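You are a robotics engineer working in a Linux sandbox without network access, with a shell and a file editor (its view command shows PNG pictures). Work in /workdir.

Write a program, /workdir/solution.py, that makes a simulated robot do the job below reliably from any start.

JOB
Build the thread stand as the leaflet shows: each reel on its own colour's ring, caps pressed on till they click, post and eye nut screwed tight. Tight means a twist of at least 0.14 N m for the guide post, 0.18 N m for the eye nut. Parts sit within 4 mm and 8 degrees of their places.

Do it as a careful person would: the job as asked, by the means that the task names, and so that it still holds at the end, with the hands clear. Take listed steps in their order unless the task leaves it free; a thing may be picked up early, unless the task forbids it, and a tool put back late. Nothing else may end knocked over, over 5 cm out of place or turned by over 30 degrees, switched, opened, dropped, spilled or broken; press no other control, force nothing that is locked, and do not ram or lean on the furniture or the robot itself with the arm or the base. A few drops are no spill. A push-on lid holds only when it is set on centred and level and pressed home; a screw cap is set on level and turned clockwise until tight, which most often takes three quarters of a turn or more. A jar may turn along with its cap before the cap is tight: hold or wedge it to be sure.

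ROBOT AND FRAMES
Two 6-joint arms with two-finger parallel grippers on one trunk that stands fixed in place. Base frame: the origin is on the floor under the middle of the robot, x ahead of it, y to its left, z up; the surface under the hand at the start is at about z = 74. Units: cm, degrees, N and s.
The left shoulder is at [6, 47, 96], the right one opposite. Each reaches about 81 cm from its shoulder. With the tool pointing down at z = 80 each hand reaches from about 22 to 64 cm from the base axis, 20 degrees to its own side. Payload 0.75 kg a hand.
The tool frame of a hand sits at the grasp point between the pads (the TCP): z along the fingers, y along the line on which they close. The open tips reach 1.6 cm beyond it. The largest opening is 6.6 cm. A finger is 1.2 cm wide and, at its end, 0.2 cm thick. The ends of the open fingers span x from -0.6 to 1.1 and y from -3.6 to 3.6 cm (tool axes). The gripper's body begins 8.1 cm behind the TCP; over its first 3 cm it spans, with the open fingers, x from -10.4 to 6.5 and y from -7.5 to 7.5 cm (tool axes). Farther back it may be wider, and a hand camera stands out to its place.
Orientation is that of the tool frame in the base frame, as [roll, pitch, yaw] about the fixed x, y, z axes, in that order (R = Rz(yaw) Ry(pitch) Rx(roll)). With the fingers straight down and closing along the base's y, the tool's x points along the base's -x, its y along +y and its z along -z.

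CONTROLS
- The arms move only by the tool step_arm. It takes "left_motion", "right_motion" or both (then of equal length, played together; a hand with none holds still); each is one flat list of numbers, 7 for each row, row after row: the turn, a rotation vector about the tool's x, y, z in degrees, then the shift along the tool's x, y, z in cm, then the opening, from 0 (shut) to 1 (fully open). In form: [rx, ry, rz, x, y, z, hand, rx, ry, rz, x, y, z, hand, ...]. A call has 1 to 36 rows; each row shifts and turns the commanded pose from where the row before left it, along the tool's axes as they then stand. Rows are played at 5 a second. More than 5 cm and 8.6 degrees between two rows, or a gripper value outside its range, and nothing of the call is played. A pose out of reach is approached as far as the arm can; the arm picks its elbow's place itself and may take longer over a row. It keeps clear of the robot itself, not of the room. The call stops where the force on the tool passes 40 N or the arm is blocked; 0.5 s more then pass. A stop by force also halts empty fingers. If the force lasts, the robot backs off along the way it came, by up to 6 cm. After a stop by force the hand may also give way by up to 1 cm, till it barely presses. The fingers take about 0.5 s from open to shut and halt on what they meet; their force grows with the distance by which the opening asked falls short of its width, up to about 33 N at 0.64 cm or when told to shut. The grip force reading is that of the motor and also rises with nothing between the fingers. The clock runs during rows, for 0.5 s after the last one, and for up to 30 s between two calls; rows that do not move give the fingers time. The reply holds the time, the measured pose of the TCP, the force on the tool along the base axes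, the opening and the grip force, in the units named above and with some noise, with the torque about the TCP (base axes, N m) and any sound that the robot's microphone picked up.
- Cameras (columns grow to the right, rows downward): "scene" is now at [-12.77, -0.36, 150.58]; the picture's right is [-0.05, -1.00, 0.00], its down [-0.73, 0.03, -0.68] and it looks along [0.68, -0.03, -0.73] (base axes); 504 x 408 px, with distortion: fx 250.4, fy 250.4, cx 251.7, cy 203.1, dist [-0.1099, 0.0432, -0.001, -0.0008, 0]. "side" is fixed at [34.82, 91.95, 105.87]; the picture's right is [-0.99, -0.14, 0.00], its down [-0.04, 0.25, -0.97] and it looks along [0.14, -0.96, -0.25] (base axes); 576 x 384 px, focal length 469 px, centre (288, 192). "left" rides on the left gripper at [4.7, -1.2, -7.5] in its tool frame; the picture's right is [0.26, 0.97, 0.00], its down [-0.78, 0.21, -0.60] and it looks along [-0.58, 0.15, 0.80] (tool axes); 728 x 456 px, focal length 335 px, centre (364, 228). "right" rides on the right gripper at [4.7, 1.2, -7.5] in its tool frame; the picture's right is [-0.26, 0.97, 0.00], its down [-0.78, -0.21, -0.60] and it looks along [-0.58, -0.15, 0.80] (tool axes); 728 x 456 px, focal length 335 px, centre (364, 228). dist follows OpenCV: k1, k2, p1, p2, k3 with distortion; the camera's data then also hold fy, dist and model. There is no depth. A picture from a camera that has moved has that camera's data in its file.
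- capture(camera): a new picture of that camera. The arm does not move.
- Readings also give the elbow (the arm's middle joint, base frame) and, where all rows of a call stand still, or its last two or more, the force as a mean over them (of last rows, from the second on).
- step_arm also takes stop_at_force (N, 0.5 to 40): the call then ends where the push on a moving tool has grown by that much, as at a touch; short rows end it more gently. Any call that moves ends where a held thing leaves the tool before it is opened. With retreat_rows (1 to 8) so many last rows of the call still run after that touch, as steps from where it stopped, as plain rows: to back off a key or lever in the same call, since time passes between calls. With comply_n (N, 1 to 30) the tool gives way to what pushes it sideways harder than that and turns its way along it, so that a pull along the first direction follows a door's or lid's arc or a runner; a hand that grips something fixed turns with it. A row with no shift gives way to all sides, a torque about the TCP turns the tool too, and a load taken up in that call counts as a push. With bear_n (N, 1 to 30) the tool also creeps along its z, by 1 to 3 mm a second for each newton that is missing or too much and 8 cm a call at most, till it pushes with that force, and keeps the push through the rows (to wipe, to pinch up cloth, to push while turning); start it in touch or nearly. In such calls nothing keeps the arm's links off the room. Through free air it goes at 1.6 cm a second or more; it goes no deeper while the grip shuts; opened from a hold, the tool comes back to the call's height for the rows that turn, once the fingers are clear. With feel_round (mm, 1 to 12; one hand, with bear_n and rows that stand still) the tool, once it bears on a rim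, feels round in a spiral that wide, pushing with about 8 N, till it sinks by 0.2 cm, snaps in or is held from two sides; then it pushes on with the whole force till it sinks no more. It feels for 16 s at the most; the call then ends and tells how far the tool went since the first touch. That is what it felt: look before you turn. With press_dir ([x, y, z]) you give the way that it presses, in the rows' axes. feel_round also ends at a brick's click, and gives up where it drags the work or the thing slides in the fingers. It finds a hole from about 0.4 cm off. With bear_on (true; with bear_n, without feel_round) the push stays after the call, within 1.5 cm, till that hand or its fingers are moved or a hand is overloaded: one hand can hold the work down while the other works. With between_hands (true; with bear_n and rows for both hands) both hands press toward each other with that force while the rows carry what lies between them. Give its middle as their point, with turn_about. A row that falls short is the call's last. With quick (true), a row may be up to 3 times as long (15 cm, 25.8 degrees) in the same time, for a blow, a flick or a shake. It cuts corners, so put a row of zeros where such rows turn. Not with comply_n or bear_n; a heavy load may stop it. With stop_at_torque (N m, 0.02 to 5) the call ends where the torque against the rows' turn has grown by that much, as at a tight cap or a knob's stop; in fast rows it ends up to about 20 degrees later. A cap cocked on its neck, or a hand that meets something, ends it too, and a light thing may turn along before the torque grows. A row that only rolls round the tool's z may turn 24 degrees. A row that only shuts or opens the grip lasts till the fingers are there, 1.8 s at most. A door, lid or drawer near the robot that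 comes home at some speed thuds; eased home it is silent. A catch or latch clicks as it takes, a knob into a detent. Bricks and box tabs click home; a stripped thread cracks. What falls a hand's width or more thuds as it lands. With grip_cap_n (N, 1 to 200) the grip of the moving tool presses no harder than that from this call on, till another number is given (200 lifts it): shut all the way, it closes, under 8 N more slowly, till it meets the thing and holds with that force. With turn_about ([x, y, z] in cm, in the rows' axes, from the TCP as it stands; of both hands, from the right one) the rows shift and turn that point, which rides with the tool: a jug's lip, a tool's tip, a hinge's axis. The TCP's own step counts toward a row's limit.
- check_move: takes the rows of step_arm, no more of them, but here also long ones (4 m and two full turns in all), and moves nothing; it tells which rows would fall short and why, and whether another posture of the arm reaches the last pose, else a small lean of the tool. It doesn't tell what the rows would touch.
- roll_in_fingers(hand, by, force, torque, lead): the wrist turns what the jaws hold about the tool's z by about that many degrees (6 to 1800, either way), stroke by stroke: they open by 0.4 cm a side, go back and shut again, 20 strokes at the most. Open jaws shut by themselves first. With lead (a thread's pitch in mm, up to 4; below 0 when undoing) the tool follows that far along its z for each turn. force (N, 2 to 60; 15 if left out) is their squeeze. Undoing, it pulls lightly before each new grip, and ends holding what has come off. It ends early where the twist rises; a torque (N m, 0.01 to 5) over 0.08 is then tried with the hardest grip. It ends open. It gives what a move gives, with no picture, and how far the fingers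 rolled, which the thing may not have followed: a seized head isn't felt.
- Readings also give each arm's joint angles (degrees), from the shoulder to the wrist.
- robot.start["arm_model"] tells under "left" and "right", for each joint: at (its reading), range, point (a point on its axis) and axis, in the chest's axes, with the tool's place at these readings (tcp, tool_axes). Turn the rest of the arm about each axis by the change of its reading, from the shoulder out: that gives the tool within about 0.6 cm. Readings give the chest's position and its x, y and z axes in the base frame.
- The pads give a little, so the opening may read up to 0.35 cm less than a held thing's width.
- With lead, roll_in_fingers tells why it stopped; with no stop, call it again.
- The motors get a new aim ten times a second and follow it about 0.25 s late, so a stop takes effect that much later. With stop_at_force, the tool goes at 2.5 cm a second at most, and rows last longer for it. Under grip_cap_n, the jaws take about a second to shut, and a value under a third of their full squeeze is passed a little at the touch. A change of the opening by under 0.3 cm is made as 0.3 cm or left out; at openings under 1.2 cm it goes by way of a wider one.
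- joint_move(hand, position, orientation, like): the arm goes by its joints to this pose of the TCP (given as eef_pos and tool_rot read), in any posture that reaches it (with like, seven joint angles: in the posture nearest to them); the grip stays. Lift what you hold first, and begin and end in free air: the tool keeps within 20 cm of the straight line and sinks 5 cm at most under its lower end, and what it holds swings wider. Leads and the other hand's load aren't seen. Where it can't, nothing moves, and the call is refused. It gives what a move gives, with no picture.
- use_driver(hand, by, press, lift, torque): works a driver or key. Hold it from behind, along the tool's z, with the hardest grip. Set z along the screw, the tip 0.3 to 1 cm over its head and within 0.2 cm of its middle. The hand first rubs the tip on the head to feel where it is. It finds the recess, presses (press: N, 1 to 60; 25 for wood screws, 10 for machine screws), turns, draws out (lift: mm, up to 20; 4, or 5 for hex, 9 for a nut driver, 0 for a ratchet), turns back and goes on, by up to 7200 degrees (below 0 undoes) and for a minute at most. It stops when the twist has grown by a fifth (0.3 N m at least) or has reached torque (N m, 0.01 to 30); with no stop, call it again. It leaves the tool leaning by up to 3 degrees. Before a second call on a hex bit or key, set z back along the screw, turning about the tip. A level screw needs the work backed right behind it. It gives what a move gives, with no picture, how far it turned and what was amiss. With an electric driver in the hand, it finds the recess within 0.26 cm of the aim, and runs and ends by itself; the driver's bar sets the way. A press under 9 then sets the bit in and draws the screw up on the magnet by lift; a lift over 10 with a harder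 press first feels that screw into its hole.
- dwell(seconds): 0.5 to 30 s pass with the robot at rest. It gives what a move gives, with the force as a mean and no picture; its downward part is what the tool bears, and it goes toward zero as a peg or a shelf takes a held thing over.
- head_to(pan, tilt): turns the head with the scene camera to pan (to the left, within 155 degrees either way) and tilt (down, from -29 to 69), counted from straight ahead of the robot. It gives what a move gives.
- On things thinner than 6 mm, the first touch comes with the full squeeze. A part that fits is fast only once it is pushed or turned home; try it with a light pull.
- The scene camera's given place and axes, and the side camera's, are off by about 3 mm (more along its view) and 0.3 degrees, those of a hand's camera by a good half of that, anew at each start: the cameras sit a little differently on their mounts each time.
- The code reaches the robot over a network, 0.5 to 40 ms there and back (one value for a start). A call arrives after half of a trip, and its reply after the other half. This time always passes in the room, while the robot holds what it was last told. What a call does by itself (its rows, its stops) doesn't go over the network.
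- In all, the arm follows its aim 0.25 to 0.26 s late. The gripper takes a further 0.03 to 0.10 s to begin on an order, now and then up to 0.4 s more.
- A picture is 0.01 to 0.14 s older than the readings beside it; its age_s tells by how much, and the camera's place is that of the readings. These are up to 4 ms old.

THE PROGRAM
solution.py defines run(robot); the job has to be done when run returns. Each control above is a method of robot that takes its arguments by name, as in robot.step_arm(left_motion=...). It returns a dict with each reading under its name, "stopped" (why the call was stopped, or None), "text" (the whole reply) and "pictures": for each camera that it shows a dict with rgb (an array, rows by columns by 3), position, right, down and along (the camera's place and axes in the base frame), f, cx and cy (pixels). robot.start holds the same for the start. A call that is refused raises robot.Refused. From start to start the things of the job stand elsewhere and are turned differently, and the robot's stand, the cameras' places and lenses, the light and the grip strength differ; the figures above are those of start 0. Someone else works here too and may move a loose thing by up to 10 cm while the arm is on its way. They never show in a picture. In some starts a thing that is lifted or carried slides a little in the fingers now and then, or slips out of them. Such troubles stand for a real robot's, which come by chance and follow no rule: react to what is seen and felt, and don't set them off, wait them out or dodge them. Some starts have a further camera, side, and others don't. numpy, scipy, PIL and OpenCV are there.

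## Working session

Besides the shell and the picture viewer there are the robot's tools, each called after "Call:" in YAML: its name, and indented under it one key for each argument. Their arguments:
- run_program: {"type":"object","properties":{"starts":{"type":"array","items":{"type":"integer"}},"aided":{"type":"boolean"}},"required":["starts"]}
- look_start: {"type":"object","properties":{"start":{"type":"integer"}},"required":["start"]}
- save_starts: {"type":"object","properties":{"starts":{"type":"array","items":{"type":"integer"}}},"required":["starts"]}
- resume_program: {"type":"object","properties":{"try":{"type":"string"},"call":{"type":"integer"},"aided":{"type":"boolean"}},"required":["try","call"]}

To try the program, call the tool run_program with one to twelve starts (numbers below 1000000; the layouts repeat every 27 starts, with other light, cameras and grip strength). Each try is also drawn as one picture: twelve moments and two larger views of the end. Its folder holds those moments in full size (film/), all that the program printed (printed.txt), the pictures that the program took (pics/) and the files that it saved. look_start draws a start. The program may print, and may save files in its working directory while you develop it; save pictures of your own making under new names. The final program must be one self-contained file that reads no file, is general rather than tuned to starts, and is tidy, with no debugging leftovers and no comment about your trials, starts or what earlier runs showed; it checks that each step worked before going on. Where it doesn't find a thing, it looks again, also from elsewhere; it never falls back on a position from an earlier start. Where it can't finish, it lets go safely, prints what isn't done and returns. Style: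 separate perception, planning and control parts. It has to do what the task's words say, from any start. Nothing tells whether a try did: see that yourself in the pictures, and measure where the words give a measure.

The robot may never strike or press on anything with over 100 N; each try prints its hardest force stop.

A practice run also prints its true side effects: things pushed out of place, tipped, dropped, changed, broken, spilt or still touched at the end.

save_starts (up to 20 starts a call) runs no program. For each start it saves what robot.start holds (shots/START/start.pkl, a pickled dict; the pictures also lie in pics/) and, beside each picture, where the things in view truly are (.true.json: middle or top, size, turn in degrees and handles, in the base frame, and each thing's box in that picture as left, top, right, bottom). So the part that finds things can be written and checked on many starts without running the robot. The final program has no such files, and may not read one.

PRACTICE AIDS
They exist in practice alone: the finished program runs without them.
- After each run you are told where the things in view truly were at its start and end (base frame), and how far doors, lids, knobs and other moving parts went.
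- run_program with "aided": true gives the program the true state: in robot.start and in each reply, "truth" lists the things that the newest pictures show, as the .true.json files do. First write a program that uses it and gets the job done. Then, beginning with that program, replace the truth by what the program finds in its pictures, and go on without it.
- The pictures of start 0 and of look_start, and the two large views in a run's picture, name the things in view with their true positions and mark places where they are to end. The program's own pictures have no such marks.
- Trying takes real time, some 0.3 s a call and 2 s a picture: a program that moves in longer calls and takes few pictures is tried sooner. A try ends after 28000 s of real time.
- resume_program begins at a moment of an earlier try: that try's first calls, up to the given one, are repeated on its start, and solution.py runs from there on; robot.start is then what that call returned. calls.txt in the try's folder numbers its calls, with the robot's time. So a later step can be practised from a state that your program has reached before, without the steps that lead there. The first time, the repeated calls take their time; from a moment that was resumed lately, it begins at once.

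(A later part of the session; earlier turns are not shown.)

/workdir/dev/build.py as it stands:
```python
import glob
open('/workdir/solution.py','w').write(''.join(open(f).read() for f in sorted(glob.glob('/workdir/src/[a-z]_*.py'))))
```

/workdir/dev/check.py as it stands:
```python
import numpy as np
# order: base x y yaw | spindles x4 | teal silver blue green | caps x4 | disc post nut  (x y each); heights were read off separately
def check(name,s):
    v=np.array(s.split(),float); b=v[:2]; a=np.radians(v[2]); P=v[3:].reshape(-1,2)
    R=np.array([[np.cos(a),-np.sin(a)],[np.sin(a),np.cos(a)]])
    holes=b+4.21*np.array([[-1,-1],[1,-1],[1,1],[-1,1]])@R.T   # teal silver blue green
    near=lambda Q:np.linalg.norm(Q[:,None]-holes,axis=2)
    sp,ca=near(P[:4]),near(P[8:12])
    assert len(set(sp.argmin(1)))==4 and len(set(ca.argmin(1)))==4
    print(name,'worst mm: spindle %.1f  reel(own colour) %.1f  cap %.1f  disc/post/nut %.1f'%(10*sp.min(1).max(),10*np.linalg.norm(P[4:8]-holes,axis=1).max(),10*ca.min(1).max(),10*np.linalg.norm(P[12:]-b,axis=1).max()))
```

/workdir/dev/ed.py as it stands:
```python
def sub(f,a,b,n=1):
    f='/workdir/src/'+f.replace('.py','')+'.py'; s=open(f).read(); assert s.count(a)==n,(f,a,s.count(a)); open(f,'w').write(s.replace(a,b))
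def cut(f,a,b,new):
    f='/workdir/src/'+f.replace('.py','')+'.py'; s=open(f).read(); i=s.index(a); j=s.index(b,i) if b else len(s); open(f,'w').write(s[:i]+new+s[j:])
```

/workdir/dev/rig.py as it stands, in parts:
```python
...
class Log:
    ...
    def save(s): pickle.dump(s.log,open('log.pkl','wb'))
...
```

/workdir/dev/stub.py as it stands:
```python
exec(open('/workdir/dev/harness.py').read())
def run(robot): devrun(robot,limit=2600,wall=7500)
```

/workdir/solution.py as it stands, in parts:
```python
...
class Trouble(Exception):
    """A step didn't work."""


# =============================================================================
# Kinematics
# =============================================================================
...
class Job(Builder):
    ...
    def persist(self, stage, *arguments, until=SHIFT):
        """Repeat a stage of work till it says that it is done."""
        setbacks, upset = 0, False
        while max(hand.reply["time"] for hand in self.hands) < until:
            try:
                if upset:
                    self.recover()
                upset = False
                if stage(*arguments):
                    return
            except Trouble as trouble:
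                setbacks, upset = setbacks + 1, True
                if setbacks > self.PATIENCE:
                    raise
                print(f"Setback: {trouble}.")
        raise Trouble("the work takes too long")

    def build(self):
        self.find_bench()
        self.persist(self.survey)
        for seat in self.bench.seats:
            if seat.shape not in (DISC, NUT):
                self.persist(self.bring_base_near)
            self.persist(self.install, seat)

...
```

View /workdir/view/s1088.png

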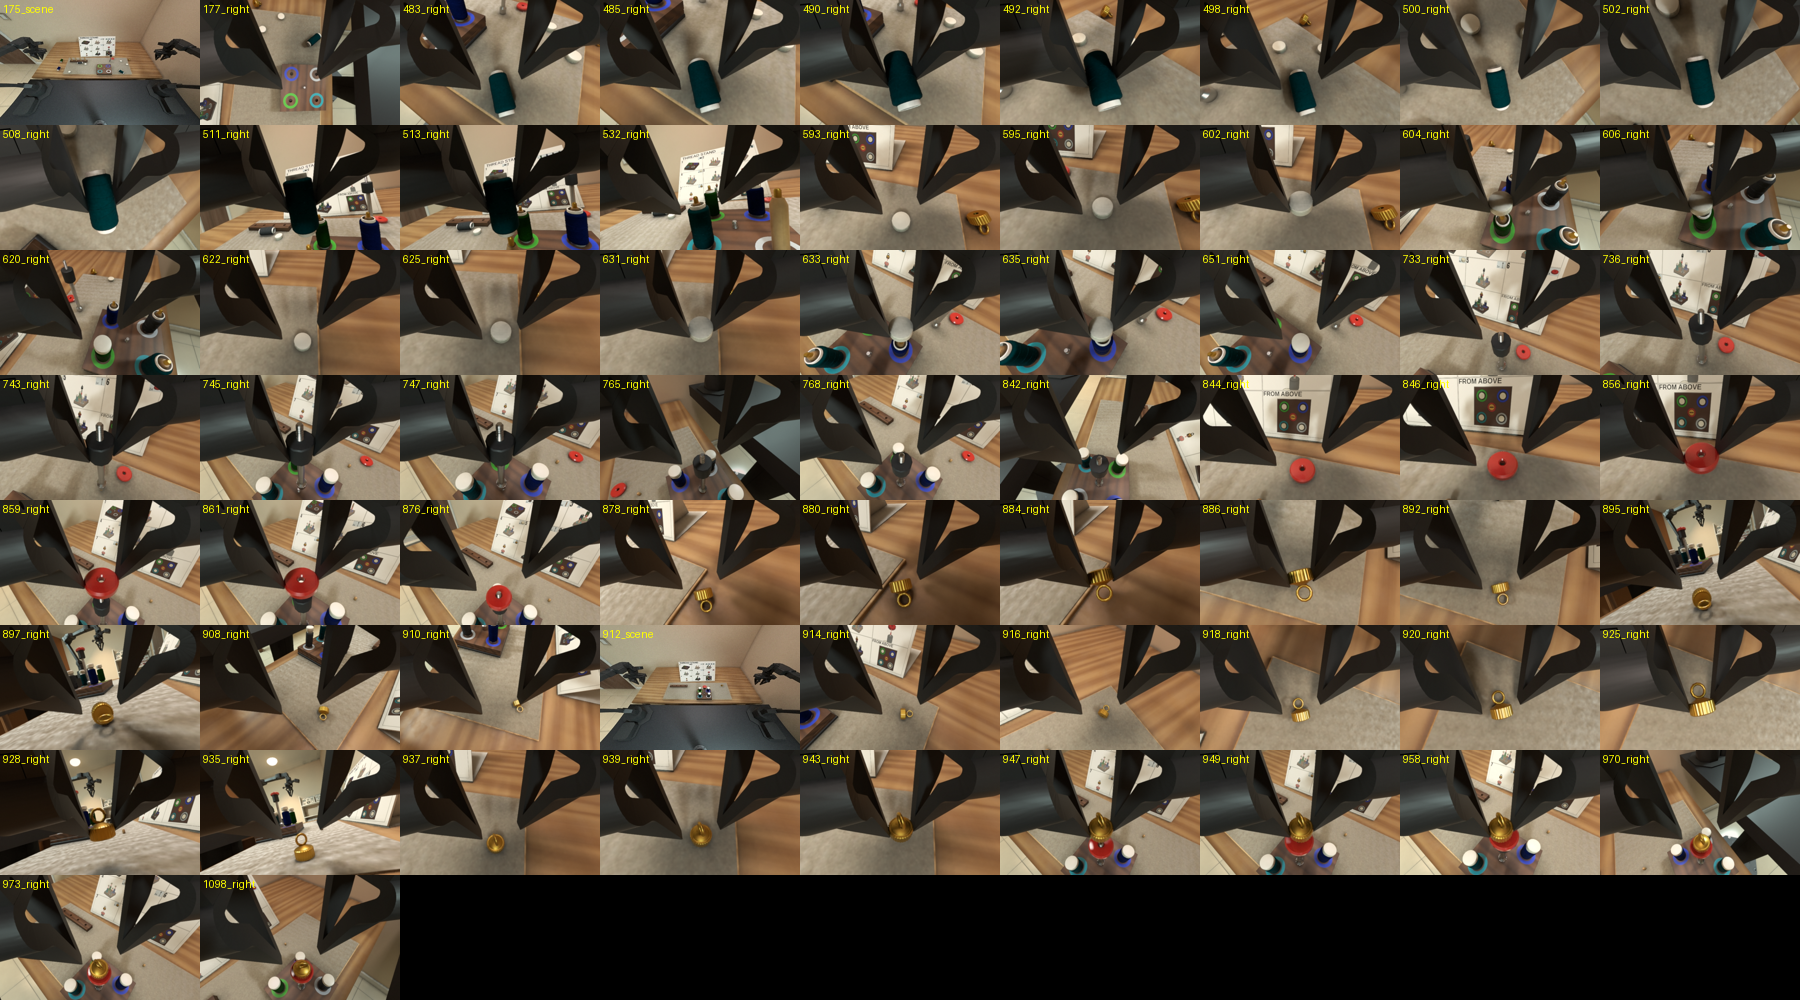

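```bash
cd /workdir; cat > dev/strip.py <<'E'
import glob,sys
from PIL import Image, ImageDraw
def strip(run,side,lo,hi,out,w=243,cols=7):
    n=lambda f:int(f.split('/')[-1].split('_')[0])
    fs=[f for f in sorted(glob.glob(f'/workdir/runs/{run}/pics/*.png'),key=n) if any(s in f.split('/')[-1] for s in side) and lo<=n(f)<=hi]
    h=w*456//728; S=Image.new('RGB',(w*cols,h*((len(fs)+cols-1)//cols)))
    for i,f in enumerate(fs):
        im=Image.open(f).convert('RGB'); im=(im if 'scene' in f else im.rotate(180)).resize((w,h)); ImageDraw.Draw(im).text((3,3),f.split('/')[-1][:-4],fill='yellow'); S.paste(im,(w*(i%cols),h*(i//cols)))
    S.save(out); print(len(fs))
E
python -c "
exec(open('/workdir/dev/strip.py').read())
strip('024_start1091',['left'],560,650,'/workdir/view/s1091.png',300,5)"
```

```text
22
```

View /workdir/view/s1091.png

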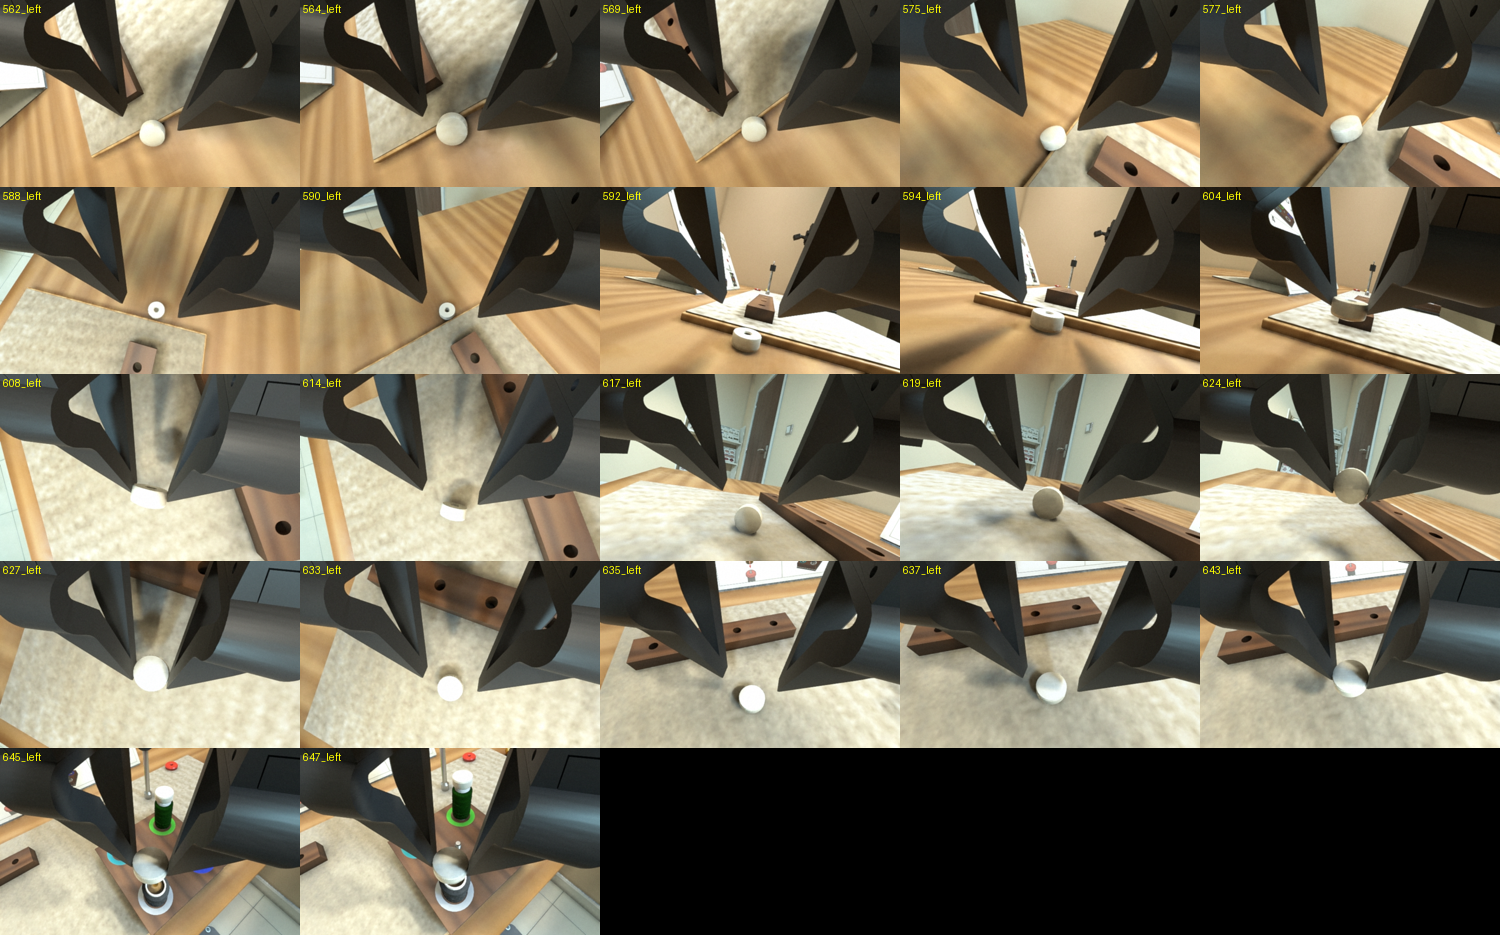

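```bash
cd /workdir; python -c "
exec(open('/workdir/dev/strip.py').read())
strip('024_start1087',['right','scene'],100,2000,'/workdir/view/s1087.png',200,9)"; grep -n "#" solution.py | grep -v "^[0-9]*:# ====" | cut -c1-170 | head -70
```

```text
81
28:# Kinematics
186:# Shapes
475:    PAD = np.array([0.35, 0.0, 1.5])       # where parts are taken, midway between the fingers' end edges
510:    DEPTH = {SPINDLE: 1.45, REEL: 6.85, CAP: 0.8, POST: 1.1, DISC: 1.67, NUT: 0.77}     # how far each goes in or on
511:    PUSH = {SPINDLE: 14, REEL: 6, CAP: 28, POST: 4, DISC: 4, NUT: 4}                    # and under how many newtons
516:        self.part = None        # the part, once it is in or on
517:        self.done = False       # whether that is home and fast
518:        self.unsure = False     # whether a part has been at it since it was last inspected
519:        self.pressed = False    # whether that part was felt or heard to go in
520:        self.twists = []        # the highest twist of each go at tightening it
521:        self.holds = []         # the arms and the axes in their fingers that have been tried for it
545:    WALLS = [Block.box((-45, 55), y, (0, 100)) for y in ((67, 72), (-72, -67))]     # at the table's ends, in the mat's frame
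550:        self.lost = []          # parts as they last were before they went missing
617:# Perception
716:    NOISE = 1.0     # pixels; neighbouring points of a line err together
740:        self.clear = self.support > 0.42 and self.count > 25     # whether the pictures show it there
916:# Each kind of part: its shape, its tone against the felt (brightness, red over green and
917:# blue over green, all as logarithms), and how much that varies.
932:# The tilts of its axis, in degrees, at which a shape rests on a flat floor and against an edge.
1197:# Planning
1297:SIGHT = np.array([-0.34, 0.0, 0.94])    # the way from a hand's camera through the gap between its fingers
1329:# For each shape: the stretch of its length that gives the pads a hold, and where to aim them.
1334:ELBOW_ROOM = 1.5    # how much wider than a part the fingers open round it
1377:    askew = (R[good][..., 2] * level(q[good][:, 0] + np.pi / 2)).sum(1)     # a push then twists the soft forearm
1578:# Control
1584:    FRICTION = np.radians([0.2, 0.6, 0.55, 0.3, 0.15, 0.4])   # how far a moving joint trails its aim
1585:    RUN_UP = np.radians([0.2, 0.5, 0.5, 0.3, -0.5, 0.3])       # a move that is sure to free each joint
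1586:    STIFFNESS = np.array([43, 265, 227, 10.4, 37, 10.4])       # N m per radian
1591:        self.sag = np.zeros(6)          # aim minus reading, friction apart
1592:        self.held = None                # the part between the fingers, in the tool frame
1593:        self.clicked = False            # whether a push fit has been heard to go home
1634:            self.goal = self.q.copy()   # where the joints should be
1636:            self.way = np.zeros(6)      # the way each joint moved last
1818:# The job
1830:        self.album = []     # the hands' pictures of the survey
1831:        self.whim = np.random.default_rng(0)    # so that a second look isn't from where the first one was
2232:    PLAY = {SPINDLE: 0.3, REEL: 0.5, CAP: 0.4, POST: 0.82, DISC: 0.35, NUT: 0.68}   # how high a part may stay when it is in
2235:    SCREW_HOLD = {POST: 11.6, NUT: 0.45}    # the fingertips' height over the part's lower end
2236:    SCREW_AXIS = np.array([0.45, 0, 1.5])   # the point of the tool that stays on the screw's axis
2237:    STROKE = np.radians(150)                # how far the wrist turns to either side
2238:    TIGHT = {POST: 0.14, NUT: 0.18}         # N m
2239:    FREE = 0.06                             # the most twist that a part needs while it runs freely
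2485:    PATIENCE = 10   # setbacks that are borne at one seat
2486:    SHIFT = 3600    # seconds after which no more work is begun
```

View /workdir/view/s1087.png

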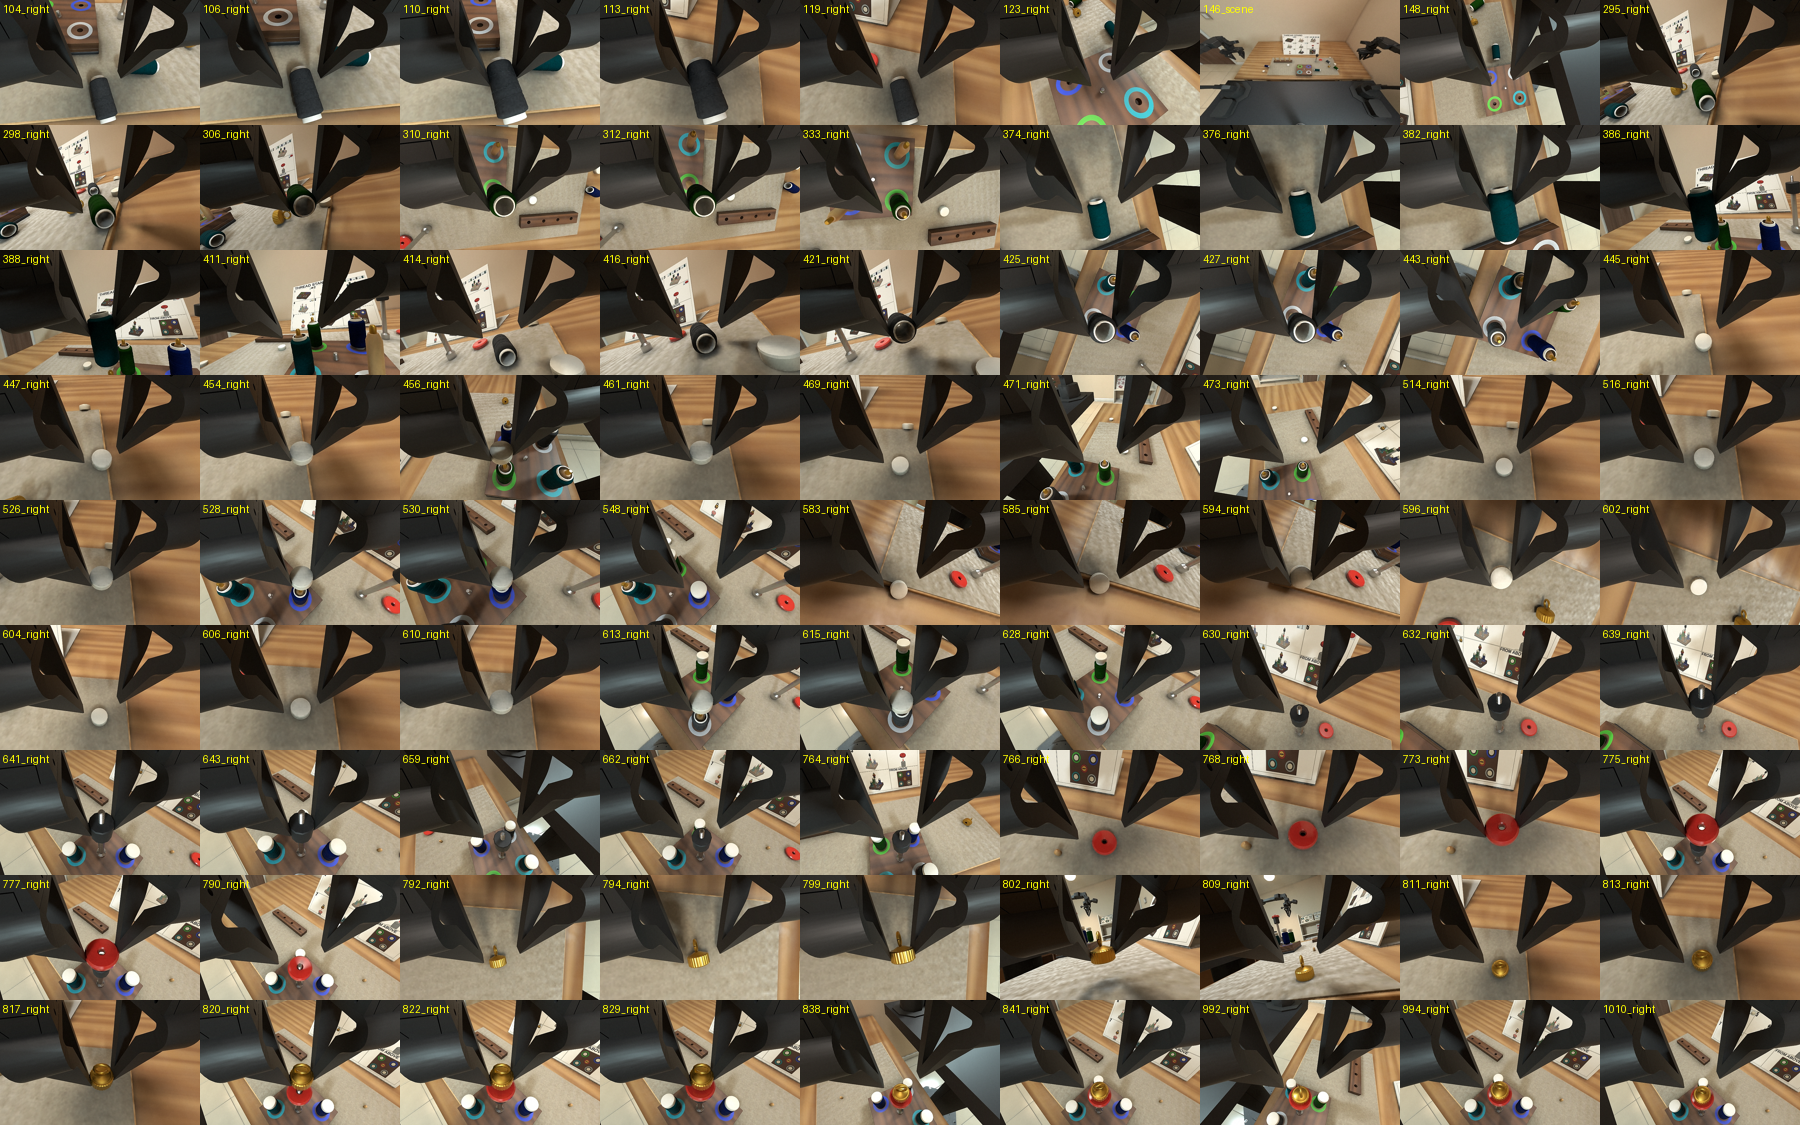

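```bash
cd /workdir; python - <<'E'
exec(open('dev/ed.py').read())
sub('a_head','''    """A step didn't work."""
''','''    """A step didn't work."""


MISHAPS = (Trouble, ValueError, IndexError)     # the last two come of a fit or a plan with nothing to work on
''')
sub('s_main',"except Trouble as trouble:","except MISHAPS as trouble:",3)
E
python dev/lint.py; python dev/build.py; diff <(cat src_024/[a-z]_*.py) solution.py; OMP_NUM_THREADS=1 python dev/mock.py "[5]" 1 2>&1 | tail -3; rm -rf src_025; cp -r src src_025
```

```text
undefined set()
unused {'run'}
unknown attrs set()
lines 2563 long []
26a27,29
> MISHAPS = (Trouble, ValueError, IndexError)     # the last two come of a fit or a plan with nothing to work on
> 
> 
2517c2520
<             except Trouble as trouble:
---
>             except MISHAPS as trouble:
2546c2549
<     except Trouble as trouble:
---
>     except MISHAPS as trouble:
2553c2556
<     except Trouble as trouble:
---
>     except MISHAPS as trouble:
5 t941 cpu47 rss263 takes te2 si2 ca5 sp4 gr1 bl1 po1 ~p162 st10 di1 nu3 ~n162 []
```

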